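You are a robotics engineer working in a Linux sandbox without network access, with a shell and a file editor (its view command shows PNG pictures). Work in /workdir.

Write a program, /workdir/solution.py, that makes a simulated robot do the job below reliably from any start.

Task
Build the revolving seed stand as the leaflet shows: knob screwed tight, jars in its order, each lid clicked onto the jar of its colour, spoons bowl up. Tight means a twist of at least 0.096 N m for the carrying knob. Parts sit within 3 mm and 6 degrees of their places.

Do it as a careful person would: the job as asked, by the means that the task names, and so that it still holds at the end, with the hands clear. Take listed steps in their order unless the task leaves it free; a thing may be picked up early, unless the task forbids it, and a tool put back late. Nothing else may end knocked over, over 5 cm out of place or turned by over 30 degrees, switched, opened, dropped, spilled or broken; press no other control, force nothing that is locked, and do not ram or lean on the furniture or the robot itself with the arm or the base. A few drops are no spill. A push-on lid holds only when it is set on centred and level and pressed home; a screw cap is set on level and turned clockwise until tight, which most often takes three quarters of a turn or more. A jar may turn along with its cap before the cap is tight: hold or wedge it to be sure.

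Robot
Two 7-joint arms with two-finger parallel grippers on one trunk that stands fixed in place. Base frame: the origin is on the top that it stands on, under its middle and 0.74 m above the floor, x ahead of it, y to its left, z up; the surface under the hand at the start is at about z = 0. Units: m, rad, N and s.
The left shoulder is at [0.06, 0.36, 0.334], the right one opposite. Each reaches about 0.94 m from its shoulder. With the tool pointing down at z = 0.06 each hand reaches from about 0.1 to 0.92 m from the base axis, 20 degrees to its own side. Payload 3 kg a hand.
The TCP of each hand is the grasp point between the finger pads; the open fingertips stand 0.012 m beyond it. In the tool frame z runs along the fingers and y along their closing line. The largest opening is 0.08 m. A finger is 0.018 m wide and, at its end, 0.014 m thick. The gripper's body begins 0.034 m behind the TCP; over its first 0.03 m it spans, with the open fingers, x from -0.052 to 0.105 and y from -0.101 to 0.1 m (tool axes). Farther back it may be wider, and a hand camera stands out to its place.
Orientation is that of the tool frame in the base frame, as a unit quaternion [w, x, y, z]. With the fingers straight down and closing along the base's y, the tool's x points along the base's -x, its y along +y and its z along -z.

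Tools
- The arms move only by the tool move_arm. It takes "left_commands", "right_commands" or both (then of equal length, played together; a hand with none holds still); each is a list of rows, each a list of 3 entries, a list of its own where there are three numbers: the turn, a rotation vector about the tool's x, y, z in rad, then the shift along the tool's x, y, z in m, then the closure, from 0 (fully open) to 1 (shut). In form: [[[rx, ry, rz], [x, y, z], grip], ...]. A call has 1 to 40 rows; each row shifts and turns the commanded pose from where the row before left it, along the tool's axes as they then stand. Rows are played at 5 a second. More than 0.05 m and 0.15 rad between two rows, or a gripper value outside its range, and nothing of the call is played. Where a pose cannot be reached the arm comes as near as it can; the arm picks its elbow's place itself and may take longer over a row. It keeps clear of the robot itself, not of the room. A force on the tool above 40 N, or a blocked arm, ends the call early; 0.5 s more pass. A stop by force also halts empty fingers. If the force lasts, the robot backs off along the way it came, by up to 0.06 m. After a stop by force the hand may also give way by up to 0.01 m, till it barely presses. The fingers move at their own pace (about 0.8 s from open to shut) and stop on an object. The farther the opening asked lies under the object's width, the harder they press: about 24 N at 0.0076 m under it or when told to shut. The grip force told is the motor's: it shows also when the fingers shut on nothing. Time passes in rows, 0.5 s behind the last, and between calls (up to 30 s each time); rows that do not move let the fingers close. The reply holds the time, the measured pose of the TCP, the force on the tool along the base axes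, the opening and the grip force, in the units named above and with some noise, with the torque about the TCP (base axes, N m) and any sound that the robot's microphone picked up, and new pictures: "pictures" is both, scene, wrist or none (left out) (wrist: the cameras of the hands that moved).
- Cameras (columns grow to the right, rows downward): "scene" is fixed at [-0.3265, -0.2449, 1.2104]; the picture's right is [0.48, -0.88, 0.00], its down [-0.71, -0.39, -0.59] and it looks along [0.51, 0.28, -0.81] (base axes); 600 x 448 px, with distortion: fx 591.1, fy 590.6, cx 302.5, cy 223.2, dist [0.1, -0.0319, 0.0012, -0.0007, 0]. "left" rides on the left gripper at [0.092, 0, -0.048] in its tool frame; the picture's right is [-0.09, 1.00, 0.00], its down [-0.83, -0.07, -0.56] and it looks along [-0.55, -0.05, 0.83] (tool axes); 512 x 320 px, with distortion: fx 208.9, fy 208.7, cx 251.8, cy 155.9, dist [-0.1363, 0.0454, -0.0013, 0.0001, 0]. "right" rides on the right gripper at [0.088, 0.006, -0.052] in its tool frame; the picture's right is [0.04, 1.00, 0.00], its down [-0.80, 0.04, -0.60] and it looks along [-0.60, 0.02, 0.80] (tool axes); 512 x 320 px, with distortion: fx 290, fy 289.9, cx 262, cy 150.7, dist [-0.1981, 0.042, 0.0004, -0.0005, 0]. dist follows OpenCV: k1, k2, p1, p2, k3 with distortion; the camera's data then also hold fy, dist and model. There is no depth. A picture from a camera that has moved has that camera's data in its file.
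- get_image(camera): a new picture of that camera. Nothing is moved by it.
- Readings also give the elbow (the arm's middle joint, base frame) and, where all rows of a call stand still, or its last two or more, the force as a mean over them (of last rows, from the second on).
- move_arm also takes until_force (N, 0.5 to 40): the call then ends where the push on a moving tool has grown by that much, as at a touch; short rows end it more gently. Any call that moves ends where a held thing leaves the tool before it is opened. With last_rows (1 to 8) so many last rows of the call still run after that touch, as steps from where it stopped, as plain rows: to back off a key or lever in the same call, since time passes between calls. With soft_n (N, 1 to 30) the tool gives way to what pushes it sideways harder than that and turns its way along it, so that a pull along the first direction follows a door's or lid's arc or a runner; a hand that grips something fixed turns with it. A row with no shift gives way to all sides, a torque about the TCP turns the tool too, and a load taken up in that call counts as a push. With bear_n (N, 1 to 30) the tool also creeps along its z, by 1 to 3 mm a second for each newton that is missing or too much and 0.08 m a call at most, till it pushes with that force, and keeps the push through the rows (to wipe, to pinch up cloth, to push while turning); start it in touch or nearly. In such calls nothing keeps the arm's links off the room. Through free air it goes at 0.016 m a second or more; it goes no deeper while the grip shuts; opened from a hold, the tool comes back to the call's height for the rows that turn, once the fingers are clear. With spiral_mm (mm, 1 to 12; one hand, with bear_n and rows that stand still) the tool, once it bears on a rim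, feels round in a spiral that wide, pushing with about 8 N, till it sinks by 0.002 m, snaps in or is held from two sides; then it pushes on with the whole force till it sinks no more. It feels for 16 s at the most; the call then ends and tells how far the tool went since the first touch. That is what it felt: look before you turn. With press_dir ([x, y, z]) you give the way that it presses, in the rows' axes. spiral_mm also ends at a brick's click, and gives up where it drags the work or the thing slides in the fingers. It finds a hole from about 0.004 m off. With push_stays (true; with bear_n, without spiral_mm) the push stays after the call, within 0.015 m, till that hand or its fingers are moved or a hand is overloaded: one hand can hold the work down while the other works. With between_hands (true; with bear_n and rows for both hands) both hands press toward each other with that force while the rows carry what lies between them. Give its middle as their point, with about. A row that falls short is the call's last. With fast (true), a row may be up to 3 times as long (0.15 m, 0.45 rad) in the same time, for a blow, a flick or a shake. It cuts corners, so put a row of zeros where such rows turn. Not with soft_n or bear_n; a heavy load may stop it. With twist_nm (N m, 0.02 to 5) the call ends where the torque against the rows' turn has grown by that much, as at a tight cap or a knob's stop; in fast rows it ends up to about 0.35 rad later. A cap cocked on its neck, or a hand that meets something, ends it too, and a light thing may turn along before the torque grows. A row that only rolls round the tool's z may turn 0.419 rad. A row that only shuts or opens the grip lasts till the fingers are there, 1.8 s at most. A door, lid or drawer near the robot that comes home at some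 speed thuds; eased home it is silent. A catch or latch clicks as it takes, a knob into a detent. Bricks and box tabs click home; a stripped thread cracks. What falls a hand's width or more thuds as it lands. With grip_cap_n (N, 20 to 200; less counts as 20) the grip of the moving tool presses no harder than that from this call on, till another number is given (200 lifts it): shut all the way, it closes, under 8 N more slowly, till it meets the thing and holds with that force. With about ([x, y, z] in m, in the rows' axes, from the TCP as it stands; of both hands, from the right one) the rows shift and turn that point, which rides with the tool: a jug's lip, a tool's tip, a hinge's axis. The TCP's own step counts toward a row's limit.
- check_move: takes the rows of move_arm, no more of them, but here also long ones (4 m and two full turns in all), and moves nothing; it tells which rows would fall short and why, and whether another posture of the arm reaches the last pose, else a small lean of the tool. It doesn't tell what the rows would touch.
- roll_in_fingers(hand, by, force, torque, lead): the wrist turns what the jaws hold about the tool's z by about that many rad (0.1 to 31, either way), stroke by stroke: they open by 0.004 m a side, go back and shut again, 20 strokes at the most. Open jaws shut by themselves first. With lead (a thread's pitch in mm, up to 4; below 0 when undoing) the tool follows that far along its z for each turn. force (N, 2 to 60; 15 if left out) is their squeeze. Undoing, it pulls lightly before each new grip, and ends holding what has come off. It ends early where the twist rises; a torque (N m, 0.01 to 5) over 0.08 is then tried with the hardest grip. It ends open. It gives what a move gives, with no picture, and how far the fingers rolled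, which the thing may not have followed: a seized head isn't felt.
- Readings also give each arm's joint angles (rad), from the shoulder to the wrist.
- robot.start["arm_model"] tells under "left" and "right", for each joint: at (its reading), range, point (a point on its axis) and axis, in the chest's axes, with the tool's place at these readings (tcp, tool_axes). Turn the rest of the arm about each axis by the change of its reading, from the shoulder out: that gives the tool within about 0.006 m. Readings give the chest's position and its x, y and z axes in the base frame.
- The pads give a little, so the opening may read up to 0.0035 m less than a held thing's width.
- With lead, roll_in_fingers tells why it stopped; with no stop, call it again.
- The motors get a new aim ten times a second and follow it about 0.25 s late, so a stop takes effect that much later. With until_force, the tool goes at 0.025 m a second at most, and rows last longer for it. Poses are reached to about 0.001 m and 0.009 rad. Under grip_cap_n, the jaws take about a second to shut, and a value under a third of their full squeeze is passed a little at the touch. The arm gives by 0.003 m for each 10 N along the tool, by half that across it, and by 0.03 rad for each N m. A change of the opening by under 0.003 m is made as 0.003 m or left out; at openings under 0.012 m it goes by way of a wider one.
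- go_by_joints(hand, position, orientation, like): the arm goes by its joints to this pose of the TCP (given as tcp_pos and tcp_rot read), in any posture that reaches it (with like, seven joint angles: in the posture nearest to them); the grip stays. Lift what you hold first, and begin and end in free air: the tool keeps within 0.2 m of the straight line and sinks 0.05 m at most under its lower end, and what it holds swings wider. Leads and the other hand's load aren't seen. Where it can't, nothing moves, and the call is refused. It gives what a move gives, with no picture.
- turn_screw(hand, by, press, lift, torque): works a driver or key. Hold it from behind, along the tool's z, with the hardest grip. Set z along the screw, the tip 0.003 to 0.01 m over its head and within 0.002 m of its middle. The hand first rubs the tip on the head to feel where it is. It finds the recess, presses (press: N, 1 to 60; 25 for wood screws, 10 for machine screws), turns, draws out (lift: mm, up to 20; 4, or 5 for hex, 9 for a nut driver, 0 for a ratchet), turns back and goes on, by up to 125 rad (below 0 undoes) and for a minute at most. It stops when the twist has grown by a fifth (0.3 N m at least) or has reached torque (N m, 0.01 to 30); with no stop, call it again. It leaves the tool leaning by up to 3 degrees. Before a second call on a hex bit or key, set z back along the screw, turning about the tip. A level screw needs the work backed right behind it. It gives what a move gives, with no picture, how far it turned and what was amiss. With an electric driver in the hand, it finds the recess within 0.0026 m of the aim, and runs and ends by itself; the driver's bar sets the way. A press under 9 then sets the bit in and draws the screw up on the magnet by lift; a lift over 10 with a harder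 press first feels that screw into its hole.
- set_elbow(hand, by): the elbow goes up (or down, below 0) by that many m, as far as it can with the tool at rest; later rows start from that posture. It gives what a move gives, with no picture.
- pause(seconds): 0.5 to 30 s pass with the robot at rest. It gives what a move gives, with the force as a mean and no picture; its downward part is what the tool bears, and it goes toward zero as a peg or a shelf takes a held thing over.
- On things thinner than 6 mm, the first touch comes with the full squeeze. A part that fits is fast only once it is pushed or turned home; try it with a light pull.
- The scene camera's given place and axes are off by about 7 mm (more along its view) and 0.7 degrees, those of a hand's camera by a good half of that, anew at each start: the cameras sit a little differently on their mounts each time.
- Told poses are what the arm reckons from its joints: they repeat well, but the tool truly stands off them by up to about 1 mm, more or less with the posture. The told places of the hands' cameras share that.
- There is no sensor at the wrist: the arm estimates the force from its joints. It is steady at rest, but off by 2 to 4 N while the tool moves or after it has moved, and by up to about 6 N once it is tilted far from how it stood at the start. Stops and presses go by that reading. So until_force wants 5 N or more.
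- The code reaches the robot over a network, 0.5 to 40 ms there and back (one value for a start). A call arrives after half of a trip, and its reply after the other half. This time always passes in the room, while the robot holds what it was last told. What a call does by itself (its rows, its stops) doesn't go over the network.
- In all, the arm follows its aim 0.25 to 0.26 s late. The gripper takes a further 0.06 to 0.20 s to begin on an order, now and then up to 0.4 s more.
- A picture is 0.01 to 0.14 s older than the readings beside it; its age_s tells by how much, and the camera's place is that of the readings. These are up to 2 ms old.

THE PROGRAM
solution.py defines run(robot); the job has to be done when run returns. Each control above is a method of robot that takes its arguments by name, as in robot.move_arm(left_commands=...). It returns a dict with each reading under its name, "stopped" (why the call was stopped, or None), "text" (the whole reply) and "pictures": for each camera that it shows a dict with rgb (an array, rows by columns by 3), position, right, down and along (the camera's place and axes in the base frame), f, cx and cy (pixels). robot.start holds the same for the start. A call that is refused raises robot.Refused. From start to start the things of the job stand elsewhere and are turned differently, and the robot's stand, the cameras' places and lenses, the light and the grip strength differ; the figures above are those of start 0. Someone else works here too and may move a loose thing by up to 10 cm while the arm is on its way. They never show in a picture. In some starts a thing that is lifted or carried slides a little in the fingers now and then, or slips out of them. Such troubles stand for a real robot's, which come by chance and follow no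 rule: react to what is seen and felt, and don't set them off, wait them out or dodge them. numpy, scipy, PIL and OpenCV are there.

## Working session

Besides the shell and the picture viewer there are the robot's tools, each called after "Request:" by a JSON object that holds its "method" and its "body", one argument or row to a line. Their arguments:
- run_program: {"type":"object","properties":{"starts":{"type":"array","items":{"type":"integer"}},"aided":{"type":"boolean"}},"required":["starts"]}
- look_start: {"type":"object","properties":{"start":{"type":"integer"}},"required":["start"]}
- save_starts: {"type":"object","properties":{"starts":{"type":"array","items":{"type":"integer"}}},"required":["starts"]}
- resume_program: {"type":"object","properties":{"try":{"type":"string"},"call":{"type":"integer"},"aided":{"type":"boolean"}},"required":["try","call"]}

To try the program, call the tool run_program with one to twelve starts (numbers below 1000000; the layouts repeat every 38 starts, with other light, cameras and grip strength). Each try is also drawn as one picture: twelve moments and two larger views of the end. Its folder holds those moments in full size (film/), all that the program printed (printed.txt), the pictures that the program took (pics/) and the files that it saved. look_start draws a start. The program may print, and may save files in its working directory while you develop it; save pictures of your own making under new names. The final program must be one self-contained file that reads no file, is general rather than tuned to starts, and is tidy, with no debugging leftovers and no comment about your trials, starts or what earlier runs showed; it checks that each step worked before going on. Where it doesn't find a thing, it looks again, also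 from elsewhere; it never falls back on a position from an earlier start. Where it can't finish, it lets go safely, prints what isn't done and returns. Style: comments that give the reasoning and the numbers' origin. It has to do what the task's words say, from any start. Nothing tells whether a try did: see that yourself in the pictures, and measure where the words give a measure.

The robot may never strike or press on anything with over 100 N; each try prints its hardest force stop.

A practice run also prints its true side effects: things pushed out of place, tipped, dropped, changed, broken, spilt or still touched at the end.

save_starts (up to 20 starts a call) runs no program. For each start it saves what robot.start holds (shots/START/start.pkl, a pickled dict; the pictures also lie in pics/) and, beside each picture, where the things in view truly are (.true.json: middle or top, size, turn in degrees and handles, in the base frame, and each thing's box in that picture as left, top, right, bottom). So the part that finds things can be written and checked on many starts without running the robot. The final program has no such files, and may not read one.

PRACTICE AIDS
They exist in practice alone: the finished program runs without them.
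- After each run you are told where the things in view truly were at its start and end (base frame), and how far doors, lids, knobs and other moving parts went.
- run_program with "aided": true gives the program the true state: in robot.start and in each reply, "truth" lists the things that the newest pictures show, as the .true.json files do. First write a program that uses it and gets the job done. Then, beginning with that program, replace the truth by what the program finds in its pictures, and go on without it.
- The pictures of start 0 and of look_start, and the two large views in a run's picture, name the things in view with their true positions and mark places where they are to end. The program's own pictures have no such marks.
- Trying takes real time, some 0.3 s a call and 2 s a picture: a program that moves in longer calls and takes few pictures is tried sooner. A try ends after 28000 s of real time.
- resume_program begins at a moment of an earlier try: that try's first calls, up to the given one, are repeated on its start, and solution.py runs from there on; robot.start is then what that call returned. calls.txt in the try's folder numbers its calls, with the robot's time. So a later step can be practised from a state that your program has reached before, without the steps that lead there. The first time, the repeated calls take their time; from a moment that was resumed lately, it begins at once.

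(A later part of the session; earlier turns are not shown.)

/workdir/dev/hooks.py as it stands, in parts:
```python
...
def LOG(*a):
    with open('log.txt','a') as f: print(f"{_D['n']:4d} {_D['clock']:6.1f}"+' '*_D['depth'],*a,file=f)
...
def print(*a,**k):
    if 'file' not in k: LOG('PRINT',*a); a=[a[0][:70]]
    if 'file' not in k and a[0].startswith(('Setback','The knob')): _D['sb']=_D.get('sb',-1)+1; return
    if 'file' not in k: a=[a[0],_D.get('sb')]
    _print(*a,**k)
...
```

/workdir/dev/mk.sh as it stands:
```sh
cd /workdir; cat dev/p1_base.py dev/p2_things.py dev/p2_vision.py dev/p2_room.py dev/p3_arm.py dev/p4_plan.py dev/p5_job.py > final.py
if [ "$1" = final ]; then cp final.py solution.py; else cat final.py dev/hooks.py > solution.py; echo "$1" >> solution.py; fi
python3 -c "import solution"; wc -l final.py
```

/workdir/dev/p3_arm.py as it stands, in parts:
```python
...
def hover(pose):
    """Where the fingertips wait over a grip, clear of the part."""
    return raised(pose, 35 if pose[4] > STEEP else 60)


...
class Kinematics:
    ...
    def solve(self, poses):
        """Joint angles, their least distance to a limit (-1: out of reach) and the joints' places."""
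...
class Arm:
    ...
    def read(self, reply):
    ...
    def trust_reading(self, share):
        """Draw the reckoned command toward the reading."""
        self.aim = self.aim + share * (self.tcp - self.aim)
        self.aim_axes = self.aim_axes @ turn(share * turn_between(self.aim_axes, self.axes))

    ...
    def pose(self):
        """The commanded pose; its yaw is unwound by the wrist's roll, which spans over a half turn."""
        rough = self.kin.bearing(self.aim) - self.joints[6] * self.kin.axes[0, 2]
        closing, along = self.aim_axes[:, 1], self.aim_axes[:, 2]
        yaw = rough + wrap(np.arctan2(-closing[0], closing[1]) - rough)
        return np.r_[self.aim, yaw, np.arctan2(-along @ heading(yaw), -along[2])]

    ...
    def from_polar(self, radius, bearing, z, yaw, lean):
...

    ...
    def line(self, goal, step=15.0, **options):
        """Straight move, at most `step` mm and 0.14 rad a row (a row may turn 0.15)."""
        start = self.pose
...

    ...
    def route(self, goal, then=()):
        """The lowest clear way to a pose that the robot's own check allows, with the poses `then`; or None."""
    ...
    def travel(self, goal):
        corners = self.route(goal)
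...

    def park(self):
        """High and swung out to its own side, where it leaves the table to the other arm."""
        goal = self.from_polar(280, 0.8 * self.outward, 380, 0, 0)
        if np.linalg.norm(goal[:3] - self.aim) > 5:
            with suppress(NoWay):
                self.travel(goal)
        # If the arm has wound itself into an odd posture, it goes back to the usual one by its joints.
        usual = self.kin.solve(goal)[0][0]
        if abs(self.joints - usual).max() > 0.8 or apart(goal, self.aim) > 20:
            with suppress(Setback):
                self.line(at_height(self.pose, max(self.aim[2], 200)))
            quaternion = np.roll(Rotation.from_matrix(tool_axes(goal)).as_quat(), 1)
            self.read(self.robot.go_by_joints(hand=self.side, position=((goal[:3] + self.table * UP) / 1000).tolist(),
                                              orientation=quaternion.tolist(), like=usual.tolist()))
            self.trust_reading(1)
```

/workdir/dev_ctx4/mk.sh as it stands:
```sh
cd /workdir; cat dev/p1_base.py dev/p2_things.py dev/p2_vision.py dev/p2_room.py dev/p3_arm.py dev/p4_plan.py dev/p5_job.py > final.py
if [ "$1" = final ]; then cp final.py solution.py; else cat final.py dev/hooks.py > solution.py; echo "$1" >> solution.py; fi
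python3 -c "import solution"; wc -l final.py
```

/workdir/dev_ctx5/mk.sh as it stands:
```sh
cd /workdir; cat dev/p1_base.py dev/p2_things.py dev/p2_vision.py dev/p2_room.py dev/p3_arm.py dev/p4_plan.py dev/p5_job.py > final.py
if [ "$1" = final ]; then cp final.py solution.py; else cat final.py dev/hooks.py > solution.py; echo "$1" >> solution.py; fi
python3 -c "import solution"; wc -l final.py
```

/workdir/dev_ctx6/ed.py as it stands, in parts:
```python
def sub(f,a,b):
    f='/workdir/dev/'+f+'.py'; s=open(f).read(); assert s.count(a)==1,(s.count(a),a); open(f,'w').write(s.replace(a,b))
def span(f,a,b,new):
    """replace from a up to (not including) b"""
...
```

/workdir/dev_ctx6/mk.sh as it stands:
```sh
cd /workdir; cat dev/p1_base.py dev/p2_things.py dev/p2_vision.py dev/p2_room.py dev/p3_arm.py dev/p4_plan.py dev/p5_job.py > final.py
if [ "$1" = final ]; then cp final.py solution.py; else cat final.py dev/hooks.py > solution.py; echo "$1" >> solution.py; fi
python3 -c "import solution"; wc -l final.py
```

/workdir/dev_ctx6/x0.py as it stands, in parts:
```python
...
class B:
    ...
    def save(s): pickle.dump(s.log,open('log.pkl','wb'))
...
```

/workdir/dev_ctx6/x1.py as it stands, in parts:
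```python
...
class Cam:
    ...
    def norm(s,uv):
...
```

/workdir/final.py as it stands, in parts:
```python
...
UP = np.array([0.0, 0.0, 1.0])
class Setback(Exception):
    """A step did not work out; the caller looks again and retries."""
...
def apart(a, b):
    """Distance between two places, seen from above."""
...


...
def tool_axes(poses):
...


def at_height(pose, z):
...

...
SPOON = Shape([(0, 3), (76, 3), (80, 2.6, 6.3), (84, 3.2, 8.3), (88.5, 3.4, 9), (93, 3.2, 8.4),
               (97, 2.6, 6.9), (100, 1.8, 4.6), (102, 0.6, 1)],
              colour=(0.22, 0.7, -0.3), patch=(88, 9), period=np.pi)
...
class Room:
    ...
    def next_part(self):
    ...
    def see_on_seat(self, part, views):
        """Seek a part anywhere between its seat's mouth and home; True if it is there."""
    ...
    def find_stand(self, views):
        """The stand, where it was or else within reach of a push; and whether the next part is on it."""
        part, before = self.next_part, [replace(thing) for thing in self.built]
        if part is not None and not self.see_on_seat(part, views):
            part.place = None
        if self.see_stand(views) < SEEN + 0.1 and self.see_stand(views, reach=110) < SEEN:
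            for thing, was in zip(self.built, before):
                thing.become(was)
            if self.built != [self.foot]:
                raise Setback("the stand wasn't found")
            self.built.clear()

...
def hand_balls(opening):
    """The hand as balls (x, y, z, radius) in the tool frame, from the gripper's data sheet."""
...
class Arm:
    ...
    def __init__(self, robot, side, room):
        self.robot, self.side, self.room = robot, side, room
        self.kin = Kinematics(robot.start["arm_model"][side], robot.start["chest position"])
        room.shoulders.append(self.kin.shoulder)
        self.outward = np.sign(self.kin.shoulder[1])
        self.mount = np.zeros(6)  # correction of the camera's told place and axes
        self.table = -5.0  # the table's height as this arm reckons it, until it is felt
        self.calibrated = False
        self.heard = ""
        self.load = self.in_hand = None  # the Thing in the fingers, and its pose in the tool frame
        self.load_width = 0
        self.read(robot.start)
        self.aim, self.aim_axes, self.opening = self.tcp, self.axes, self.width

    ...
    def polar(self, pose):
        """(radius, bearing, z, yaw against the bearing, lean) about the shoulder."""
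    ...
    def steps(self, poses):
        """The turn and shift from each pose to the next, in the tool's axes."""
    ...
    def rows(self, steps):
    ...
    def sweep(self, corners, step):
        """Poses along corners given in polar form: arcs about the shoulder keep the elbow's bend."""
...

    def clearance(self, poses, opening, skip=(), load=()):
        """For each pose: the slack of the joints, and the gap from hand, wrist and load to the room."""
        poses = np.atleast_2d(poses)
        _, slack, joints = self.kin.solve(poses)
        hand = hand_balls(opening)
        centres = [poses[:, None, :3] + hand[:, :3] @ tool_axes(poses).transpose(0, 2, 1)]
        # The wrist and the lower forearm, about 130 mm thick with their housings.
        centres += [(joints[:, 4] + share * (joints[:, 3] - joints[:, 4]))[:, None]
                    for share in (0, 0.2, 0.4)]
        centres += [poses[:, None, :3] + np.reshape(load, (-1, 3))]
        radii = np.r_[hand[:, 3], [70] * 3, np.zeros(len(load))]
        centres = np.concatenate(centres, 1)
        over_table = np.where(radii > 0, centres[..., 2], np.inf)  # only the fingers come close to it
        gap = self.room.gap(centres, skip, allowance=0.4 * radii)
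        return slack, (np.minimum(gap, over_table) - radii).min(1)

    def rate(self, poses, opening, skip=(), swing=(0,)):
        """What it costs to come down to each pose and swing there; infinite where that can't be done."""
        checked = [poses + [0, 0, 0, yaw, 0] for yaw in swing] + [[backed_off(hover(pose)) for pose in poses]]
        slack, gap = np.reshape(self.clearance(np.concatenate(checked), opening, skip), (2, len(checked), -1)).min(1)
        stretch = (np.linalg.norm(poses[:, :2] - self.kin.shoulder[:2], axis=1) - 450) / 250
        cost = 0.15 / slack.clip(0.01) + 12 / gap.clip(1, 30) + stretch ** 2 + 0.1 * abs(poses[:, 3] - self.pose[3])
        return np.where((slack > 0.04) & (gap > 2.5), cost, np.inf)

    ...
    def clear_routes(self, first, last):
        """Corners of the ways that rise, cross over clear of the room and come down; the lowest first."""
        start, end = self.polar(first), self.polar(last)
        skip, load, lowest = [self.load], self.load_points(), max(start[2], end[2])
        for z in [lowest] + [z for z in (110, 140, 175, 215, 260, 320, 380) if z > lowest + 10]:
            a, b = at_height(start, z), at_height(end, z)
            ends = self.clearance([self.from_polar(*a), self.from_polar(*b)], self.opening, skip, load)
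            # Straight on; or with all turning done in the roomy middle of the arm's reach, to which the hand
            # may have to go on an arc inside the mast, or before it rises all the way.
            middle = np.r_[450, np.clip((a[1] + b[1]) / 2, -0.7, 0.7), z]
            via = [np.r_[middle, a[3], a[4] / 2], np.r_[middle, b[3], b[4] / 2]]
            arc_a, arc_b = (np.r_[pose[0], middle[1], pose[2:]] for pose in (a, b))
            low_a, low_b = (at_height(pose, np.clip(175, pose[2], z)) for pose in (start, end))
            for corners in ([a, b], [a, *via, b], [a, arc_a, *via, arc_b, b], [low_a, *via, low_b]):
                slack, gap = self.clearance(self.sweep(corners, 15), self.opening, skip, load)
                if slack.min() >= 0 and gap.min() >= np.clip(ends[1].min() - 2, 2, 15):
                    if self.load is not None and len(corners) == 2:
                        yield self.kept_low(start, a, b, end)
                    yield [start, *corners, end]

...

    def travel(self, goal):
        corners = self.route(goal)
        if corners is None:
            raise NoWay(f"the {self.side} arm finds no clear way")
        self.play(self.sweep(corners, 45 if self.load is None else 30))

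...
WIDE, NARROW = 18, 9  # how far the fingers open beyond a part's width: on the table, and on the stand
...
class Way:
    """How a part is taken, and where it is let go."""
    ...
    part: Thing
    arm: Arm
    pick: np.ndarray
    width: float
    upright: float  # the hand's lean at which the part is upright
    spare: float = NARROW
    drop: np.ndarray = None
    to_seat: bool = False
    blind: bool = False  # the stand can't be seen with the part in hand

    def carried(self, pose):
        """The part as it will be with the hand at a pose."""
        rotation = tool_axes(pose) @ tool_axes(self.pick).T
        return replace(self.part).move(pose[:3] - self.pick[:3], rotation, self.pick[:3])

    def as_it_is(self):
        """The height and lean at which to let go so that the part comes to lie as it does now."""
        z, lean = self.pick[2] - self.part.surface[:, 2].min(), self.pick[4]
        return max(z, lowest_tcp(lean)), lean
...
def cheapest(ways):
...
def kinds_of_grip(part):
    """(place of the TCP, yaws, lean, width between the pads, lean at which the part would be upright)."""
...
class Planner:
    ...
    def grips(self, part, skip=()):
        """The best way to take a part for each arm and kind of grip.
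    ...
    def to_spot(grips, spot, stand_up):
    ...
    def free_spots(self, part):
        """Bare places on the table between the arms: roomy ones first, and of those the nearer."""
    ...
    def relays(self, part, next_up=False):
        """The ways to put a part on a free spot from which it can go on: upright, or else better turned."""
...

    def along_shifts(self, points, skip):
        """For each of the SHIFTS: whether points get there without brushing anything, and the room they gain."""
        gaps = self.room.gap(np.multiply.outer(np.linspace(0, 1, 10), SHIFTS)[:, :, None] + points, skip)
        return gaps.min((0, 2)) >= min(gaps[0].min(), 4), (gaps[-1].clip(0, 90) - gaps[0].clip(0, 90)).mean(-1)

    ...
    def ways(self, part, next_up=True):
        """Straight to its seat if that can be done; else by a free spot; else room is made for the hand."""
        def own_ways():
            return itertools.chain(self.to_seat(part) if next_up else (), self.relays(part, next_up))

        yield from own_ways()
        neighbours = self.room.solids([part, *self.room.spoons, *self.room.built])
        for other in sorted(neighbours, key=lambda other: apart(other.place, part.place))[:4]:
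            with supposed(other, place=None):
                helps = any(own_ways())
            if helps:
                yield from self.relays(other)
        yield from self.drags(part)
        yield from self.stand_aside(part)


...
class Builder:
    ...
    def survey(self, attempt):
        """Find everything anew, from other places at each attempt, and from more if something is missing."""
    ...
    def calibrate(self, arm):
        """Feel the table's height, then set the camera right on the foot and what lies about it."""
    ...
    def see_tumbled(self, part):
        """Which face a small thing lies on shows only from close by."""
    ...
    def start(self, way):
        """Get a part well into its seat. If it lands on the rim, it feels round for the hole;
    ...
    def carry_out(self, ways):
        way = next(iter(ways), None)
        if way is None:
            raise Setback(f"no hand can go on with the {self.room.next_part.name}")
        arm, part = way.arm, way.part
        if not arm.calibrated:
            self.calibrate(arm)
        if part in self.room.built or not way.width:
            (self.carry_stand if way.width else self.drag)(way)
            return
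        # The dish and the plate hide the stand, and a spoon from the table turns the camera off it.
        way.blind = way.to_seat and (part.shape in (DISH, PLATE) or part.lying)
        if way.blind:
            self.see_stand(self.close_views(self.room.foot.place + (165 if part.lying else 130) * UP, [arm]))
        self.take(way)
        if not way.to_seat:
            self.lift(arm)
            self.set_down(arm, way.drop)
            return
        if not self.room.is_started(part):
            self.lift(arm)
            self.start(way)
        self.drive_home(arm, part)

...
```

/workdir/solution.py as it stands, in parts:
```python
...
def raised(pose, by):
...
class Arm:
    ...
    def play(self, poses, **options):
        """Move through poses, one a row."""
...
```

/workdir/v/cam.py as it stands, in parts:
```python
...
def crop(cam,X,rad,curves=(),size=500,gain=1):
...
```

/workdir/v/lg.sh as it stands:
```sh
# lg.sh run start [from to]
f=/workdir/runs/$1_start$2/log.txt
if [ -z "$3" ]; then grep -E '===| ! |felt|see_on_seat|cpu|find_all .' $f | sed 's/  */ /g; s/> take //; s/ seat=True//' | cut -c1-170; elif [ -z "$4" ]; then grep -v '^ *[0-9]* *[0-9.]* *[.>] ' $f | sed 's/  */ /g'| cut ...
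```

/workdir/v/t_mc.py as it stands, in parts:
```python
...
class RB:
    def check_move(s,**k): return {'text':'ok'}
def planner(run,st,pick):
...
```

Request:
{"method": "run_program", "body": {
  "starts": [32],
  "aided": true
}}

```text
start 32: the program ran to its end; ended at 34 s after 16 calls; force stops 0; side effects: none; picture: runs/038_start32/film.png
truly, at the start (base frame, m): iron stand foot middle [0.365, 0.084, 0.039], turned -107.0 degrees; thrust bearing middle [0.067, -0.09, -0.002], turned -172.0 degrees; turning dish middle [0.295, 0.423, 0.002], turned -106.0 degrees; spacer sleeve middle [0.215, 0.149, 0.001], turned 178.0 degrees; jar plate middle [0.475, 0.209, 0.003], turned 147.0 degrees; green seed jar middle [0.469, 0.044, 0.024], turned -25.0 degrees; yellow seed jar middle [0.259, -0.286, 0.024], turned 143.0 degrees; pink seed jar middle [0.282, 0.185, 0.024], turned 27.0 degrees; seed spoon middle [0.266, -0.038, 0.052], turned -117.0 degrees; seed spoon middle [0.241, -0.083, 0.052], turned -145.0 degrees; seed spoon middle [0.222, -0.128, 0.052], turned -117.0 degrees; carrying knob middle [0.112, 0.086, 0.007], turned 84.0 degrees; green jar lid middle [0.335, -0.167, -0.001], turned -134.0 degrees; yellow jar lid middle [-0.047, -0.082, -0.001], turned -127.0 degrees; pink jar lid middle [0.18, 0.191, -0.001], turned 28.0 degrees; leaflet middle [0.576, -0.066, 0.126], turned -121.0 degrees
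truly, at the end (base frame, m): iron stand foot middle [0.365, 0.084, 0.039], turned -107.0 degrees; turning dish middle [0.295, 0.423, 0.002], turned -106.0 degrees; jar plate middle [0.475, 0.209, 0.003], turned 147.0 degrees; green seed jar middle [0.469, 0.044, 0.024], turned -25.0 degrees; yellow seed jar middle [0.259, -0.286, 0.024], turned 143.0 degrees; seed spoon middle [0.266, -0.038, 0.052], turned -117.0 degrees; seed spoon middle [0.241, -0.083, 0.052], turned -145.0 degrees; seed spoon middle [0.222, -0.128, 0.052], turned -117.0 degrees; carrying knob middle [0.112, 0.086, 0.007], turned 84.0 degrees; green jar lid middle [0.335, -0.167, -0.001], turned -134.0 degrees; steel canister lid middle [0.339, -0.519, 0.093], turned 162.0 degrees; spoon block middle [0.243, -0.081, 0.009], turned -117.0 degrees; steel canister middle [0.338, -0.52, 0.046], turned 162.0 degrees
```

```bash
cd /workdir && grep '= ' runs/038_start32/log.txt | cut -c13-220
```

```text
=  left -0.3 30
=  went 14.7 None [-47. -82. 200.] [ 0.14 -1.72  1.39  2.25  1.26  1.8   1.5 ] [-0.2629, 0.325, 0.301]
=   down #
=  went 19.6 None [256. 560. 380.] [-0.4  -0.96 -0.32  2.71 -0.26  1.38  0.27] [-0.149, 0.301, 0.5779]
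=  left 0.72 240
=  went 24.2 None [-48. -82. 200.] [ 0.77  0.91  1.32  1.92 -0.72  1.84  0.36] [0.1921, 0.121, 0.513]
=   down #
=  went 28.2 None [255. 561. 380.] [-0.41 -0.96 -0.3   2.71 -0.25  1.37  0.26] [-0.1451, 0.296, 0.58]
=  left 0.72 255
=  refused it found no way there; nothing moved
=  went 34.3 None [-47. -82. 140.] [ 0.83  0.86  1.11  1.94 -0.58  1.62  0.47] [0.184, 0.1158, 0.5129]
=   down #
=  refused it found no way there; nothing moved
```

```bash
cd /workdir && cp -r dev dev_ctx7 && cat dev/ed.py
python3 - <<'E'
import sys; sys.path.insert(0,'/workdir/dev'); from ed import *
s=open('dev/p3_arm.py').read()
i=s.index('    def park(self):')
s=s[:i]+'''    def by_joints(self, pose, **posture):
        """True if the arm got there."""
        quaternion = np.roll(Rotation.from_matrix(tool_axes(pose)).as_quat(), 1).tolist()
        position = ((pose[:3] + self.table * UP) / 1000).tolist()
        with suppress(self.robot.Refused):
            self.read(self.robot.go_by_joints(hand=self.side, position=position, orientation=quaternion, **posture))
            self.trust_reading(1)
        return np.linalg.norm(pose[:3] - self.tcp) < 10

    def twist_over(self, pose):
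        """Come over a pose in whatever posture gets there; True if the hand can then go straight down to it."""
        self.park()
        self.twisted = self.by_joints(at_height(pose, 200))
        return self.twisted and self.route(hover(pose), [pose]) is not None

    def untwist(self):
        """Back into the usual posture, by the joints; that works only from and to some places."""
        for z in (200, 260, 140, 320):
            with suppress(Setback):
                self.line(at_height(self.pose, z))
            for radius, bearing in ((280, 0.8), (450, 0), (350, -0.7)):
                goal = self.from_polar(radius, bearing * self.outward, 380, 0, 0)
                if self.by_joints(goal, like=self.kin.solve(goal)[0][0].tolist()):
                    self.twisted = False
                    return
        raise Setback(f"the {self.side} arm can't get back into its usual posture")

    def park(self):
        """High and swung out to its own side, where it leaves the table to the other arm."""
        goal = self.from_polar(280, 0.8 * self.outward, 380, 0, 0)
        if np.linalg.norm(goal[:3] - self.aim) > 5:
            with suppress(NoWay):
                self.travel(goal)
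        if abs(self.joints - self.kin.solve(goal)[0][0]).max() > 0.8 or apart(goal, self.aim) > 20:
            self.untwist()
            self.travel(goal)
'''
open('dev/p3_arm.py','w').write(s)
E
grep -c go_by runs/036_start*/log.txt; grep go_by runs/036_start22/log.txt | head -5 | cut -c1-200
```

```text
def sub(f,a,b):
    f='/workdir/dev/'+f+'.py'; s=open(f).read(); assert s.count(a)==1,(s.count(a),a); open(f,'w').write(s.replace(a,b))
def span(f,a,b,new):
    """replace from a up to (not including) b"""
    f='/workdir/dev/'+f+'.py'; s=open(f).read(); assert s.count(a)==1,(s.count(a),a); i=s.index(a); j=s.index(b,i+1) if b else len(s); open(f,'w').write(s[:i]+new+s[j:])
runs/036_start13/log.txt:5
runs/036_start22/log.txt:6
runs/036_start3/log.txt:8
runs/036_start32/log.txt:4
runs/036_start35/log.txt:0
runs/036_start37/log.txt:5
 386  320.9  ! go_by_joints left [-2.71  1.46  2.38  2.64 -0.79  1.82  0.88] clock: 320.9
 581  495.0  ! go_by_joints left [ 0.44 -1.46 -0.76  2.64 -0.79  1.82  0.89] clock: 495.0
 692  565.6  ! go_by_joints right [-2.7   1.45  2.38  2.64 -0.78  1.81  0.89] clock: 565.6
1130 1087.9  ! go_by_joints left [-2.61  1.54  2.37  2.63 -0.83  1.9   0.96] clock: 1087.9
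1290 1253.5  ! go_by_joints left [-2.75  1.42  2.39  2.65 -0.77  1.78  0.86] clock: 1253.5
```

```bash
cd /workdir && python3 - <<'E'
import sys; sys.path.insert(0,'/workdir/dev'); from ed import *
sub('p3_arm','''        self.twisted = self.by_joints(at_height(pose, 200))
        return self.twisted and self.route(hover(pose), [pose]) is not None
''','''        self.twisted = self.by_joints(at_height(pose, 200))
        if self.twisted and self.route(hover(pose), [pose]) is None:
            self.park()
        return self.twisted
''')
sub('p3_arm','for z in (200, 260, 140, 320):','for z in (max(self.aim[2], 200), 260, 140, 320):')
sub('p3_arm','''        self.calibrated = False
''','''        self.calibrated = False
        self.twisted = False  # whether it is in a posture that Kinematics doesn't cover
''')
sub('p3_arm','''    def travel(self, goal):
''','''    def reaches_somehow(self, pose):
        """Whether any posture at all gives a pose."""
        verdict = self.robot.check_move(**self.rows(self.steps([pose])))["text"]
        return "fall short" not in verdict or "another posture" in verdict

    def travel(self, goal):
        if self.twisted and apart(goal, self.aim) > 80:
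            self.untwist()
''')
sub('p3_arm','''        start, end = self.polar(first), self.polar(last)
        skip, load, lowest''','''        start, end = self.polar(first), self.polar(last)
        if self.twisted:
            yield [start, end]
            return
        skip, load, lowest''')
span('p3_arm','    def clearance(self','    def rate(','''    def gaps(self, poses, opening, skip, more=()):
        """For each pose, the gap to the room from the hand and from more balls (centres for each pose, radius)."""
        hand = hand_balls(opening)
        centres = poses[:, None, :3] + hand[:, :3] @ tool_axes(poses).transpose(0, 2, 1)
        radii = np.concatenate([hand[:, 3], *(np.full(places.shape[1], radius) for places, radius in more)])
        centres = np.concatenate([centres, *(places for places, _ in more)], 1)
        over_table = np.where(radii > 0, centres[..., 2], np.inf)  # only the fingers come close to it
        return (np.minimum(self.room.gap(centres, skip, allowance=0.4 * radii), over_table) - radii).min(1)

    def clearance(self, poses, opening, skip=(), load=()):
        """For each pose: the slack of the joints, and the gap from hand, wrist and load to the room."""
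        poses = np.atleast_2d(poses)
        _, slack, joints = self.kin.solve(poses)
        # The wrist and the lower forearm are about 130 mm thick with their housings.
        forearm = np.stack([joints[:, 4] + share * (joints[:, 3] - joints[:, 4]) for share in (0, 0.2, 0.4)], 1)
        load = poses[:, None, :3] + np.reshape(load, (-1, 3))
        return slack, self.gaps(poses, opening, skip, [(forearm, 70), (load, 0)])

''')
sub('p4_plan','''    blind: bool = False  # the stand can't be seen with the part in hand
''','''    blind: bool = False  # the stand can't be seen with the part in hand
    twisted: bool = False  # the arm has to leave its usual posture to take it
''')
sub('p4_plan','''    def along_shifts(self''','''    def out_of_nook(self, part):
        """The ways to fetch a part from where the hand has room, but the arm in its usual posture has not."""
        found, spots = [], self.free_spots(part)
        for arm, (place, yaws, lean, width, upright) in itertools.product(self.arms, kinds_of_grip(part)):
            for pose in arm.poses(place, yaws, lean):
                gap = arm.gaps(np.linspace(pose, at_height(pose, 200), 6), width + WIDE, [part]).min()
                if gap > 2.5:
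                    found.append(Way(12 / min(gap, 30) + abs(lean), part, arm, pose, width, upright, WIDE, twisted=True))
        for way in cheapest(found)[:60]:
            if way.arm.reaches_somehow(way.pick):
                yield from cheapest(put for spot in spots[:3] for put in self.to_spot([way], spot, False))[:1]

    def along_shifts(self''')
sub('p4_plan','''                yield from self.relays(other)
''','''                yield from self.relays(other)
        if not (part.shape is SPOON and part.upright):
            yield from self.out_of_nook(part)
''')
span('p5_job','        way = next(iter(ways), None)','        if part in self.room.built or not way.width','''        for way in ways:
            arm, part = way.arm, way.part
            if not arm.calibrated:
                self.calibrate(arm)
            if not way.twisted or arm.twist_over(way.pick):
                break
        else:
            raise Setback(f"no hand can go on with the {self.room.next_part.name}")
''')
sub('p2_room','''        if part is not None and not self.see_on_seat(part, views):
''','''        if part is not None and (part.held_at is None or not self.see_on_seat(part, views)):
''')
E
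cat > dev/t_probe3.py <<'E'
def _run(robot):
    b=Builder(robot); room=b.room; b.survey(0)
    for a in b.arms: a.park()
    part=min(room.lids,key=lambda p:p.place[0])
    LOG('= ',part.name,part.place,part.tumbled,[(w.arm.side,w.pick.round(2),round(w.cost,1)) for w in b.planner.grips(part)])
    if part.tumbled: b.see_tumbled(part)
    for a in b.arms: a.park()
    b.carry_out(b.planner.ways(part,next_up=False))
    for a in b.arms: a.park()
E
sh dev/mk.sh "$(cat dev/t_probe3.py)"
```

```text
1997 final.py
```

Request:
{"method": "run_program", "body": {
  "starts": [32,35],
  "aided": true
}}

```text
start 32: the program crashed; ended at 134 s after 394 calls; force stops 0; side effects: wj muk lid yellow is still touched; picture: runs/039_start32/film.png
truly, at the start (base frame, m): iron stand foot middle [0.365, 0.084, 0.039], turned -107.0 degrees; thrust bearing middle [0.067, -0.09, -0.002], turned -172.0 degrees; turning dish middle [0.295, 0.423, 0.002], turned -106.0 degrees; spacer sleeve middle [0.215, 0.149, 0.001], turned 178.0 degrees; jar plate middle [0.475, 0.209, 0.003], turned 147.0 degrees; green seed jar middle [0.469, 0.044, 0.024], turned -25.0 degrees; yellow seed jar middle [0.259, -0.286, 0.024], turned 143.0 degrees; pink seed jar middle [0.282, 0.185, 0.024], turned 27.0 degrees; seed spoon middle [0.266, -0.038, 0.052], turned -117.0 degrees; seed spoon middle [0.241, -0.083, 0.052], turned -145.0 degrees; seed spoon middle [0.222, -0.128, 0.052], turned -117.0 degrees; carrying knob middle [0.112, 0.086, 0.007], turned 84.0 degrees; green jar lid middle [0.335, -0.167, -0.001], turned -134.0 degrees; yellow jar lid middle [-0.047, -0.082, -0.001], turned -127.0 degrees; pink jar lid middle [0.18, 0.191, -0.001], turned 28.0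 degrees; leaflet middle [0.576, -0.066, 0.126], turned -121.0 degrees
truly, at the end (base frame, m): iron stand foot middle [0.365, 0.084, 0.039], turned -107.0 degrees; thrust bearing middle [0.067, -0.09, -0.002], turned -172.0 degrees; turning dish middle [0.295, 0.423, 0.002], turned -106.0 degrees; spacer sleeve middle [0.215, 0.149, 0.001], turned 178.0 degrees; jar plate middle [0.475, 0.209, 0.003], turned 147.0 degrees; green seed jar middle [0.469, 0.044, 0.024], turned -25.0 degrees; pink seed jar middle [0.282, 0.185, 0.024], turned 27.0 degrees; seed spoon middle [0.266, -0.038, 0.052], turned -117.0 degrees; seed spoon middle [0.241, -0.083, 0.052], turned -145.0 degrees; seed spoon middle [0.222, -0.128, 0.052], turned -117.0 degrees; carrying knob middle [0.112, 0.086, 0.007], turned 84.0 degrees; green jar lid middle [0.335, -0.167, -0.001], turned -134.0 degrees; yellow jar lid middle [-0.047, -0.084, 0.252], turned -127.0 degrees; pink jar lid middle [0.18, 0.191, -0.001], turned 28.0 degrees; spoon block middle [0.243, -0.081, 0.009], turned -117.0 degrees
Traceback (most recent call last):
  File "solution.py", line 2105, in run
    try: _run(_Robot(robot))
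         ~~~~^^^^^^^^^^^^^^^
  File "solution.py", line 2115, in _run
    b.carry_out(b.planner.ways(part,next_up=False))
    ~~~~~~~~~~~^^^^^^^^^^^^^^^^^^^^^^^^^^^^^^^^^^^^
  File "solution.py", line 1925, in carry_out
    self.set_down(arm, way.drop)
    ~~~~~~~~~~~~~^^^^^^^^^^^^^^^
  File "solution.py", line 2042, in g
    try: r=f(self,*a,**k)
           ~^^^^^^^^^^^^^
  File "solution.py", line 1740, in set_down
    arm.travel(raised(pose, 35))
    ~~~~~~~~~~^^^^^^^^^^^^^^^^^^
  File "solution.py", line 1184, in travel
    self.untwist()
    ~~~~~~~~~~~~^^
  File "solution.py", line 1217, in untwist
    raise Setback(f"the {self.side} arm can't get back into its usual posture")
<run_path>.Setback: the right arm can't get back into its usual posture

start 35: the program ran to its end; ended at 148 s after 192 calls; force stops 0; side effects: none; picture: runs/039_start35/film.png
truly, at the start (base frame, m): iron stand foot middle [0.33, -0.024, 0.046], turned -44.0 degrees; thrust bearing middle [0.265, 0.167, 0.005], turned 165.0 degrees; turning dish middle [0.467, 0.144, 0.009], turned -96.0 degrees; spacer sleeve middle [0.201, 0.12, 0.008], turned -72.0 degrees; jar plate middle [0.41, 0.37, 0.01], turned 94.0 degrees; green seed jar middle [0.235, -0.341, 0.031], turned 71.0 degrees; yellow seed jar middle [0.134, -0.238, 0.031], turned -133.0 degrees; pink seed jar middle [0.468, -0.007, 0.031], turned -69.0 degrees; seed spoon middle [0.451, -0.169, 0.059], turned -103.0 degrees; seed spoon middle [0.44, -0.217, 0.059], turned -103.0 degrees; seed spoon middle [0.429, -0.266, 0.059], turned -103.0 degrees; carrying knob middle [0.124, 0.241, 0.014], turned 40.0 degrees; green jar lid middle [0.332, -0.232, 0.006], turned -173.0 degrees; yellow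 jar lid middle [0.077, 0.142, 0.006], turned -15.0 degrees; pink jar lid middle [0.039, -0.236, 0.006], turned 3.0 degrees; steel canister lid middle [0.564, -0.554, 0.1], turned -180.0 degrees
truly, at the end (base frame, m): iron stand foot middle [0.33, -0.024, 0.046], turned -44.0 degrees; thrust bearing middle [0.265, 0.167, 0.005], turned 165.0 degrees; turning dish middle [0.467, 0.144, 0.009], turned -96.0 degrees; spacer sleeve middle [0.201, 0.12, 0.008], turned -72.0 degrees; jar plate middle [0.41, 0.37, 0.01], turned 94.0 degrees; green seed jar middle [0.235, -0.341, 0.031], turned 71.0 degrees; yellow seed jar middle [0.337, 0.156, 0.031], turned 167.0 degrees; pink seed jar middle [0.468, -0.007, 0.031], turned -69.0 degrees; seed spoon middle [0.451, -0.169, 0.059], turned -103.0 degrees; seed spoon middle [0.44, -0.217, 0.059], turned -103.0 degrees; seed spoon middle [0.429, -0.266, 0.059], turned -103.0 degrees; carrying knob middle [0.124, 0.241, 0.014], turned 40.0 degrees; green jar lid middle [0.332, -0.232, 0.006], turned -173.0 degrees; yellow jar lid middle [0.077, 0.142, 0.006], turned -15.0 degrees; pink jar lid middle [0.039, -0.236, 0.006], turned 3.0 degrees; steel canister lid middle [0.564, -0.554, 0.1], turned -180.0 degrees
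```

```bash
cd /workdir && for s in 32 35; do grep -E '= | ! |Error|cpu|see_' runs/039_start$s/log.txt | cut -c1-260; done
```

```text
  96   56.7 =  yellow lid [-47.37 -83.14  -0.  ] False []
 360  106.5 ! go_by_joints right [ 0.85  0.17  0.12  2.25 -0.03  0.73  0.02] clock: 106.5
 363  113.5 ! go_by_joints right [-0.8  -0.92 -0.    2.73 -0.    1.33  0.01] clock: 113.5
 364  113.5 > take === yellow lid right [-47.4 -83.1  16.2   1.6  -0.4] -> [330.  -90.   16.2   3.7  -0.4] seat=False
 372  117.2  < see_part 0.63 yellow lid[-46.9 -82.8   0. ]t0.0 err[ 0.1 -0.8  0.4]T0
 377  124.7 > see_load [ 9.56 -0.   12.92] [-0.43  0.   -0.9 ]
 378  124.7 < see_load 0.59 [ 9.94 -0.04 12.46] [-0.43 -0.   -0.9 ] yellow lid[-47.3 -83.9  35.7]t0.3 err[-0.3 -1.   1.1]T0
 382  134.1  ! set_down the right arm can't get back into its usual posture score 0.59 yellow lid[-47.3 -86.   36.4]t0.2 err[-0.3 -3.1  1.8]T0
 382  134.1 ! CRASH Traceback (most recent call last):
 382  134.1 < cpu 29
  52   56.5 =  pink lid [  38.6  -238.05    0.  ] False []
 164  102.1 > take === yellow jar left [ 134.3 -237.7   57.    -2.1   -0.4] -> [339.  156.   57.   -3.1  -0.4] seat=False
 172  108.0  < see_part 0.56 yellow jar[ 135.3 -237.7   -0. ]t0.0 err[1.3 0.3 0.5]T0
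 177  115.3 > see_load [24.56 -0.   52.11] [-0.44  0.   -0.9 ]
 178  115.3 < see_load 0.64 [24.29  0.19 52.01] [-0.44 -0.   -0.9 ] yellow jar[ 135.3 -237.5   34.6]t0.2 err[1.2 0.5 1.1]T0
 190  147.2 ! go_by_joints left [-2.71  1.44  2.39  2.62 -0.77  1.81  0.87] clock: 147.2
 192  148.1 < cpu 22
```

```bash
cd /workdir && sh v/lg.sh 039 32 358 390 | cut -c1-260; tail -22 runs/039_start32/calls.txt | cut -c1-200
```

```text
 358 100.6 . pic 16
 358 100.6 < calibrate ('right', np.float64(-6.6), array([ 2.24, 2.5 , -8.07, -5.62, 6.15, 4.15]))
 359 103.1 . r 4 [364.5 84. 193.2] F [-0. -0. 1.] M 0.11 w 79.6 0.0 
 360 106.5 ! go_by_joints right [ 0.85 0.17 0.12 2.25 -0.03 0.73 0.02] clock: 106.5
 362 107.4 . r 2 [ 255.6 -561. 373.3] F [ 0. -1. 1.] M 0.06 w 79.6 0.0 
 363 113.5 ! go_by_joints right [-0.8 -0.92 -0. 2.73 -0. 1.33 0.01] clock: 113.5
 364 113.5 > take === yellow lid right [-47.4 -83.1 16.2 1.6 -0.4] -> [330. -90. 16.2 3.7 -0.4] seat=False
 366 115.5 . r 6 [-81.9 -83.3 69.6] F [-1. -1. 2.] M -0.08 w 63.6 0.2 
 367 115.5 . pic 17
 369 116.5 . r 2 [-12.4 -82.6 69.8] F [-2. -2. 3.] M -0.18 w 63.6 0.0 
 370 116.5 . pic 18
 372 117.2 . r 1 [-47.2 -82.8 70. ] F [-0. -1. 3.] M -0.1 w 63.6 0.1 
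 372 117.2 < see_part 0.63 yellow lid[-46.9 -82.8 0. ]t0.0 err[ 0.1 -0.8 0.4]T0
 373 117.9 . r 1 [-47.5 -79.8 61.5] F [-1. -2. 3.] M -0.06 w 63.6 0.0 
 374 120.6 . r 11 {uf7} [-47.6 -79.7 8.4] F [-1. -1. 4.] M -0.04 w 63.6 0.0 
 375 121.3 . r 1 [-47.6 -79.8 9.3] F [-1. -1. 4.] M -0.12 w 63.6 0.0 
 376 123.0 . r 1 [-47.6 -79.8 9.2] F [-1. -1. 4.] M -0.14 w 46.0 24.7 
 377 124.7 . r 6 [-47.4 -80.4 44.6] F [-0. -1. 1.] M -0.12 w 46.0 25.0 
 377 124.7 > see_load [ 9.56 -0. 12.92] [-0.43 0. -0.9 ]
 378 124.7 . pic 19
 378 124.7 < see_load 0.59 [ 9.94 -0.04 12.46] [-0.43 -0. -0.9 ] yellow lid[-47.3 -83.9 35.7]t0.3 err[-0.3 -1. 1.1]T0
 379 127.5 . r 10 [-47.2 -81.4 192.7] F [-1. -2. 1.] M -0.16 w 46.0 24.7 
 380 129.0 . r 5 [-47.3 -81.2 253.7] F [-2. -0. 1.] M -0.12 w 46.0 25.0 
 381 131.7 . r 9 [-46.8 -81.5 133.5] F [-1. -0. 4.] M -0.03 w 46.0 24.9 
 382 134.1 . r 12 [-47.4 -80.8 262.3] F [-1. -1. 1.] M -0.06 w 46.0 24.7 right hand out of reach, approached as far as the arm can: row 9 (row 9: the arm would meet the robot's body; short by 0.007 m 
 382 134.1 ! set_down the right arm can't get back into its usual posture score 0.59 yellow lid[-47.3 -86. 36.4]t0.2 err[-0.3 -3.1 1.8]T0
 382 134.1 ! CRASH Traceback (most recent call last):
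 382 134.1 < cpu 29
361 106.5 s check_move
362 107.4 s move_arm
363 113.5 s go_by_joints
364 113.5 s check_move
365 113.5 s check_move
366 115.5 s move_arm
367 115.5 s get_image
368 115.6 s check_move
369 116.5 s move_arm
370 116.5 s get_image
371 116.5 s check_move
372 117.2 s move_arm
373 117.9 s move_arm
374 120.6 s move_arm
375 121.3 s move_arm
376 123.0 s move_arm
377 124.7 s move_arm
378 124.7 s get_image
379 127.5 s move_arm
380 129.0 s move_arm
381 131.7 s move_arm
382 134.1 s move_arm
```

```bash
cd /workdir && ls runs/039_start32/film; python3 -c "
from PIL import Image
im=Image.open('runs/039_start32/film.png'); print(im.size); w,h=im.size; im.crop((0,int(h*.58),w,h)).resize((1000,int(1000*(h*.42)/w))).save('/tmp/s.png')"
```

```text
00_0s.png
01_11s.png
02_18s.png
03_29s.png
04_54s.png
05_64s.png
06_74s.png
07_88s.png
08_101s.png
09_114s.png
10_121s.png
11_134s.png
(1280, 1000)
```

View /tmp/s.png

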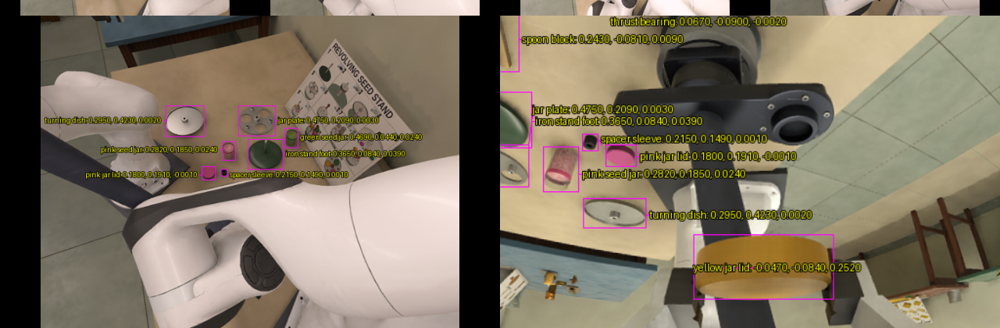

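```bash
cd /workdir && cat > dev/t_probe4.py <<'E'
def _run(robot):
    robot.start={**START,**robot.start}
    b=Builder(robot); a=b.arms[1]; a.opening=0; LOG('= ',a.joints,a.tcp,robot.start['right_elbow'],a.pose)
    def go(goal,**k):
        q=np.roll(Rotation.from_matrix(tool_axes(goal)).as_quat(),1)
        try: r=robot.r.go_by_joints(hand=a.side,position=((goal[:3]+a.table*UP)/1000).tolist(),orientation=q.tolist(),**k)
        except robot.Refused as e: LOG('=  refused',goal,list(k),str(e)[:200]); return False
        a.read(r); a.trust_reading(1); LOG('=  went',r['clock'],r['stopped'],a.tcp.round(),a.joints,r[a.side+'_elbow'],a.width); return True
    def ask(poses):
        t=robot.r.check_move(**a.rows(a.steps(poses)))['text']
        return '#' if 'fall short' not in t else t[t.index('('):][:110].replace('\n',' ')
    s=a.polar(a.pose)
    for r,be,z in ((s[0],0.7,200),(250,0.7,200),(s[0],0,200),(250,0,260),(200,1,260)):
        ps=a.sweep([s,np.r_[r,s[1],z,s[3:]],np.r_[r,be,z,s[3:]]],25); LOG('= rows',r,be,z,len(ps),ask(ps))
    g=a.from_polar(280,-.8,380,0,0)
    if go(g,like=a.kin.solve(g)[0][0].tolist()): return
    for r,be,z,lean in ((280,-.8,380,-.45),(450,0,250,-.45),(450,.7,200,-.45)):
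        g=a.from_polar(r,be,z,0,lean)
        if go(g,like=a.kin.solve(g)[0][0].tolist()): return
    for r,be,z,lean in ((450,.7,200,-.45),(450,0,250,-.45),(280,-.8,380,0)):
        if go(a.from_polar(r,be,z,0,lean)): break
    g=a.from_polar(280,-.8,380,0,0); go(g,like=a.kin.solve(g)[0][0].tolist())
E
sh dev/mk.sh "START=$(python3 -c "
import pickle; s=pickle.load(open('shots/32/start.pkl','rb')); print({k:s[k] for k in ('arm_model','chest position')})")
$(cat dev/t_probe4.py | sed 's/\\n/\\\\n/g')"
```

```text
1997 final.py
```

Request:
{"method": "resume_program", "body": {
  "try": "runs/039_start32",
  "call": 379
}}

```text
start 32: the program ran to its end; ended at 128 s after 13 calls; force stops 0; side effects: wj muk lid yellow is still touched; picture: runs/040_start32/film.png
truly, at the start (base frame, m): iron stand foot middle [0.365, 0.084, 0.039], turned -107.0 degrees; thrust bearing middle [0.067, -0.09, -0.002], turned -172.0 degrees; turning dish middle [0.295, 0.423, 0.002], turned -106.0 degrees; spacer sleeve middle [0.215, 0.149, 0.001], turned 178.0 degrees; jar plate middle [0.475, 0.209, 0.003], turned 147.0 degrees; green seed jar middle [0.469, 0.044, 0.024], turned -25.0 degrees; yellow seed jar middle [0.259, -0.286, 0.024], turned 143.0 degrees; pink seed jar middle [0.282, 0.185, 0.024], turned 27.0 degrees; seed spoon middle [0.266, -0.038, 0.052], turned -117.0 degrees; seed spoon middle [0.241, -0.083, 0.052], turned -145.0 degrees; seed spoon middle [0.222, -0.128, 0.052], turned -117.0 degrees; carrying knob middle [0.112, 0.086, 0.007], turned 84.0 degrees; green jar lid middle [0.335, -0.167, -0.001], turned -134.0 degrees; yellow jar lid middle [-0.047, -0.082, -0.001], turned -127.0 degrees; pink jar lid middle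 [0.18, 0.191, -0.001], turned 28.0 degrees; leaflet middle [0.576, -0.066, 0.126], turned -121.0 degrees
truly, at the end (base frame, m): iron stand foot middle [0.365, 0.084, 0.039], turned -107.0 degrees; thrust bearing middle [0.067, -0.09, -0.002], turned -172.0 degrees; turning dish middle [0.295, 0.423, 0.002], turned -106.0 degrees; spacer sleeve middle [0.215, 0.149, 0.001], turned 178.0 degrees; jar plate middle [0.475, 0.209, 0.003], turned 147.0 degrees; green seed jar middle [0.469, 0.044, 0.024], turned -25.0 degrees; pink seed jar middle [0.282, 0.185, 0.024], turned 27.0 degrees; seed spoon middle [0.266, -0.038, 0.052], turned -117.0 degrees; seed spoon middle [0.241, -0.083, 0.052], turned -145.0 degrees; seed spoon middle [0.222, -0.128, 0.052], turned -117.0 degrees; carrying knob middle [0.112, 0.086, 0.007], turned 84.0 degrees; green jar lid middle [0.335, -0.167, -0.001], turned -134.0 degrees; yellow jar lid middle [-0.047, -0.084, 0.183], turned -127.0 degrees; pink jar lid middle [0.18, 0.191, -0.001], turned 28.0 degrees; spoon block middle [0.243, -0.081, 0.009], turned -117.0 degrees
```

```bash
cd /workdir && grep -E '= |Error' runs/040_start32/log.txt | cut -c13-230
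```

```text
=  [ 2.21 -0.27  0.17  2.85  2.27 -0.36 -1.55] [-47.3 -81.3 197.8] [0.0519, -0.3721, 0.66] [-47.3  -81.3  197.8    1.57  -0.45]
= rows 298.7711498789667 0.7 200 16 (row 6: the arm would meet the robot's body; short by 0.012 m and 0.035 rad; another posture of the arm reache
= rows 250 0.7 200 15 #
= rows 298.7711498789667 0 200 25 (row 6: the arm would meet the robot's body; short by 0.012 m and 0.035 rad; another posture of the arm reache
= rows 250 0 260 24 #
= rows 200 1 260 13 (row 5: joint 5, 6 at its end (1 is at the shoulder); short by 0.016 m and 0.0 rad; no clear posture reaches t
=  refused [ 255.18 -560.96  380.     -0.8     0.  ] ['like'] it found no way there; nothing moved
=  refused [ 255.18 -560.96  380.     -0.8    -0.45] ['like'] it found no way there; nothing moved
=  refused [ 510.1  -360.1   250.      0.     -0.45] ['like'] it found no way there; nothing moved
=  refused [404.28 -70.2  200.     0.7   -0.45] ['like'] it found no way there; nothing moved
=  refused [404.28 -70.2  200.     0.7   -0.45] [] it found no way there; nothing moved
=  refused [ 510.1  -360.1   250.      0.     -0.45] [] it found no way there; nothing moved
=  refused [ 255.18 -560.96  380.     -0.8     0.  ] [] it found no way there; nothing moved
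=  refused [ 255.18 -560.96  380.     -0.8     0.  ] ['like'] it found no way there; nothing moved
```

```bash
cd /workdir && python3 - <<'E'
s=open('solution.py').read()
i=s.index("    for r,be,z in ((s[0],0.7,200)"); j=s.index("    g=a.from_polar(280,-.8,380,0,0)\n    if go")
s=s[:i]+"    a.play(a.sweep([s,np.r_[250,s[1],200,s[3:]],np.r_[250,.7,200,s[3:]]],25)); LOG('= ',a.joints,a.tcp)\n"+s[j:]
open('solution.py','w').write(s)
E
```

```text
(no output)
```

Request:
{"method": "resume_program", "body": {
  "try": "runs/039_start32",
  "call": 379
}}

```text
start 32: the program ran to its end; ended at 131 s after 9 calls; force stops 0; side effects: wj muk lid yellow is still touched; picture: runs/041_start32/film.png
truly, at the start (base frame, m): iron stand foot middle [0.365, 0.084, 0.039], turned -107.0 degrees; thrust bearing middle [0.067, -0.09, -0.002], turned -172.0 degrees; turning dish middle [0.295, 0.423, 0.002], turned -106.0 degrees; spacer sleeve middle [0.215, 0.149, 0.001], turned 178.0 degrees; jar plate middle [0.475, 0.209, 0.003], turned 147.0 degrees; green seed jar middle [0.469, 0.044, 0.024], turned -25.0 degrees; yellow seed jar middle [0.259, -0.286, 0.024], turned 143.0 degrees; pink seed jar middle [0.282, 0.185, 0.024], turned 27.0 degrees; seed spoon middle [0.266, -0.038, 0.052], turned -117.0 degrees; seed spoon middle [0.241, -0.083, 0.052], turned -145.0 degrees; seed spoon middle [0.222, -0.128, 0.052], turned -117.0 degrees; carrying knob middle [0.112, 0.086, 0.007], turned 84.0 degrees; green jar lid middle [0.335, -0.167, -0.001], turned -134.0 degrees; yellow jar lid middle [-0.047, -0.082, -0.001], turned -127.0 degrees; pink jar lid middle [0.18, 0.191, -0.001], turned 28.0 degrees; leaflet middle [0.576, -0.066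, 0.126], turned -121.0 degrees
truly, at the end (base frame, m): iron stand foot middle [0.365, 0.084, 0.039], turned -107.0 degrees; thrust bearing middle [0.067, -0.09, -0.002], turned -172.0 degrees; turning dish middle [0.295, 0.423, 0.002], turned -106.0 degrees; spacer sleeve middle [0.215, 0.149, 0.001], turned 178.0 degrees; jar plate middle [0.475, 0.209, 0.003], turned 147.0 degrees; green seed jar middle [0.469, 0.044, 0.024], turned -25.0 degrees; yellow seed jar middle [0.259, -0.286, 0.024], turned 143.0 degrees; pink seed jar middle [0.282, 0.185, 0.024], turned 27.0 degrees; seed spoon middle [0.266, -0.038, 0.052], turned -117.0 degrees; seed spoon middle [0.241, -0.083, 0.052], turned -145.0 degrees; seed spoon middle [0.222, -0.128, 0.052], turned -117.0 degrees; carrying knob middle [0.112, 0.086, 0.007], turned 84.0 degrees; green jar lid middle [0.335, -0.167, -0.001], turned -134.0 degrees; yellow jar lid middle [0.249, -0.2, 0.184], turned 162.0 degrees; pink jar lid middle [0.18, 0.191, -0.001], turned 28.0 degrees; spoon block middle [0.243, -0.081, 0.009], turned -117.0 degrees
```

```bash
cd /workdir && grep -E '= |Error' runs/041_start32/log.txt | cut -c13-230
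```

```text
=  [ 2.21 -0.27  0.17  2.85  2.27 -0.36 -1.55] [-47.3 -81.3 197.8] [0.0519, -0.3721, 0.66] [-47.3  -81.3  197.8    1.57  -0.45]
=  [ 1.23 -0.42  0.03  3.    2.24 -0.44 -1.42] [ 251.4 -199.3  198.9]
=  refused [ 255.18 -560.96  380.     -0.8     0.  ] ['like'] it found no way there; nothing moved
=  refused [ 255.18 -560.96  380.     -0.8    -0.45] ['like'] it found no way there; nothing moved
=  refused [ 510.1  -360.1   250.      0.     -0.45] ['like'] it found no way there; nothing moved
=  refused [404.28 -70.2  200.     0.7   -0.45] ['like'] it found no way there; nothing moved
=  refused [404.28 -70.2  200.     0.7   -0.45] [] it found no way there; nothing moved
=  refused [ 510.1  -360.1   250.      0.     -0.45] [] it found no way there; nothing moved
=  refused [ 255.18 -560.96  380.     -0.8     0.  ] [] it found no way there; nothing moved
=  refused [ 255.18 -560.96  380.     -0.8     0.  ] ['like'] it found no way there; nothing moved
```

```bash
cd /workdir && python3 - <<'E'
s=open('solution.py').read()
j=s.index("    g=a.from_polar(280,-.8,380,0,0)\n    if go")
s=s[:j]+'''    go(raised(a.pose,20))
    s=a.polar(a.pose)
    for r,be,z,yaw,lean in ((450,.7,200,s[3],-.45),(450,.7,200,0,0),(450,.7,200,s[3],.5),(400,.7,20,s[3],-.45)):
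        ps=a.sweep([s,np.r_[r,be,z,yaw,lean]],25); LOG('= rows',r,be,z,lean,len(ps),ask(ps))
    g=a.from_polar(280,-.8,380,0,0); like=a.kin.solve(g)[0][0].tolist()
    for lean in (-.45,0,.5,1.0):
        ps=a.sweep([a.polar(a.pose),np.r_[330,.7,300,s[3],lean]],25)
        if ask(ps)=='#': a.play(ps); LOG('= now',lean,a.joints)
        if go(g,like=like): return
'''
open('solution.py','w').write(s)
E
```

```text
(no output)
```

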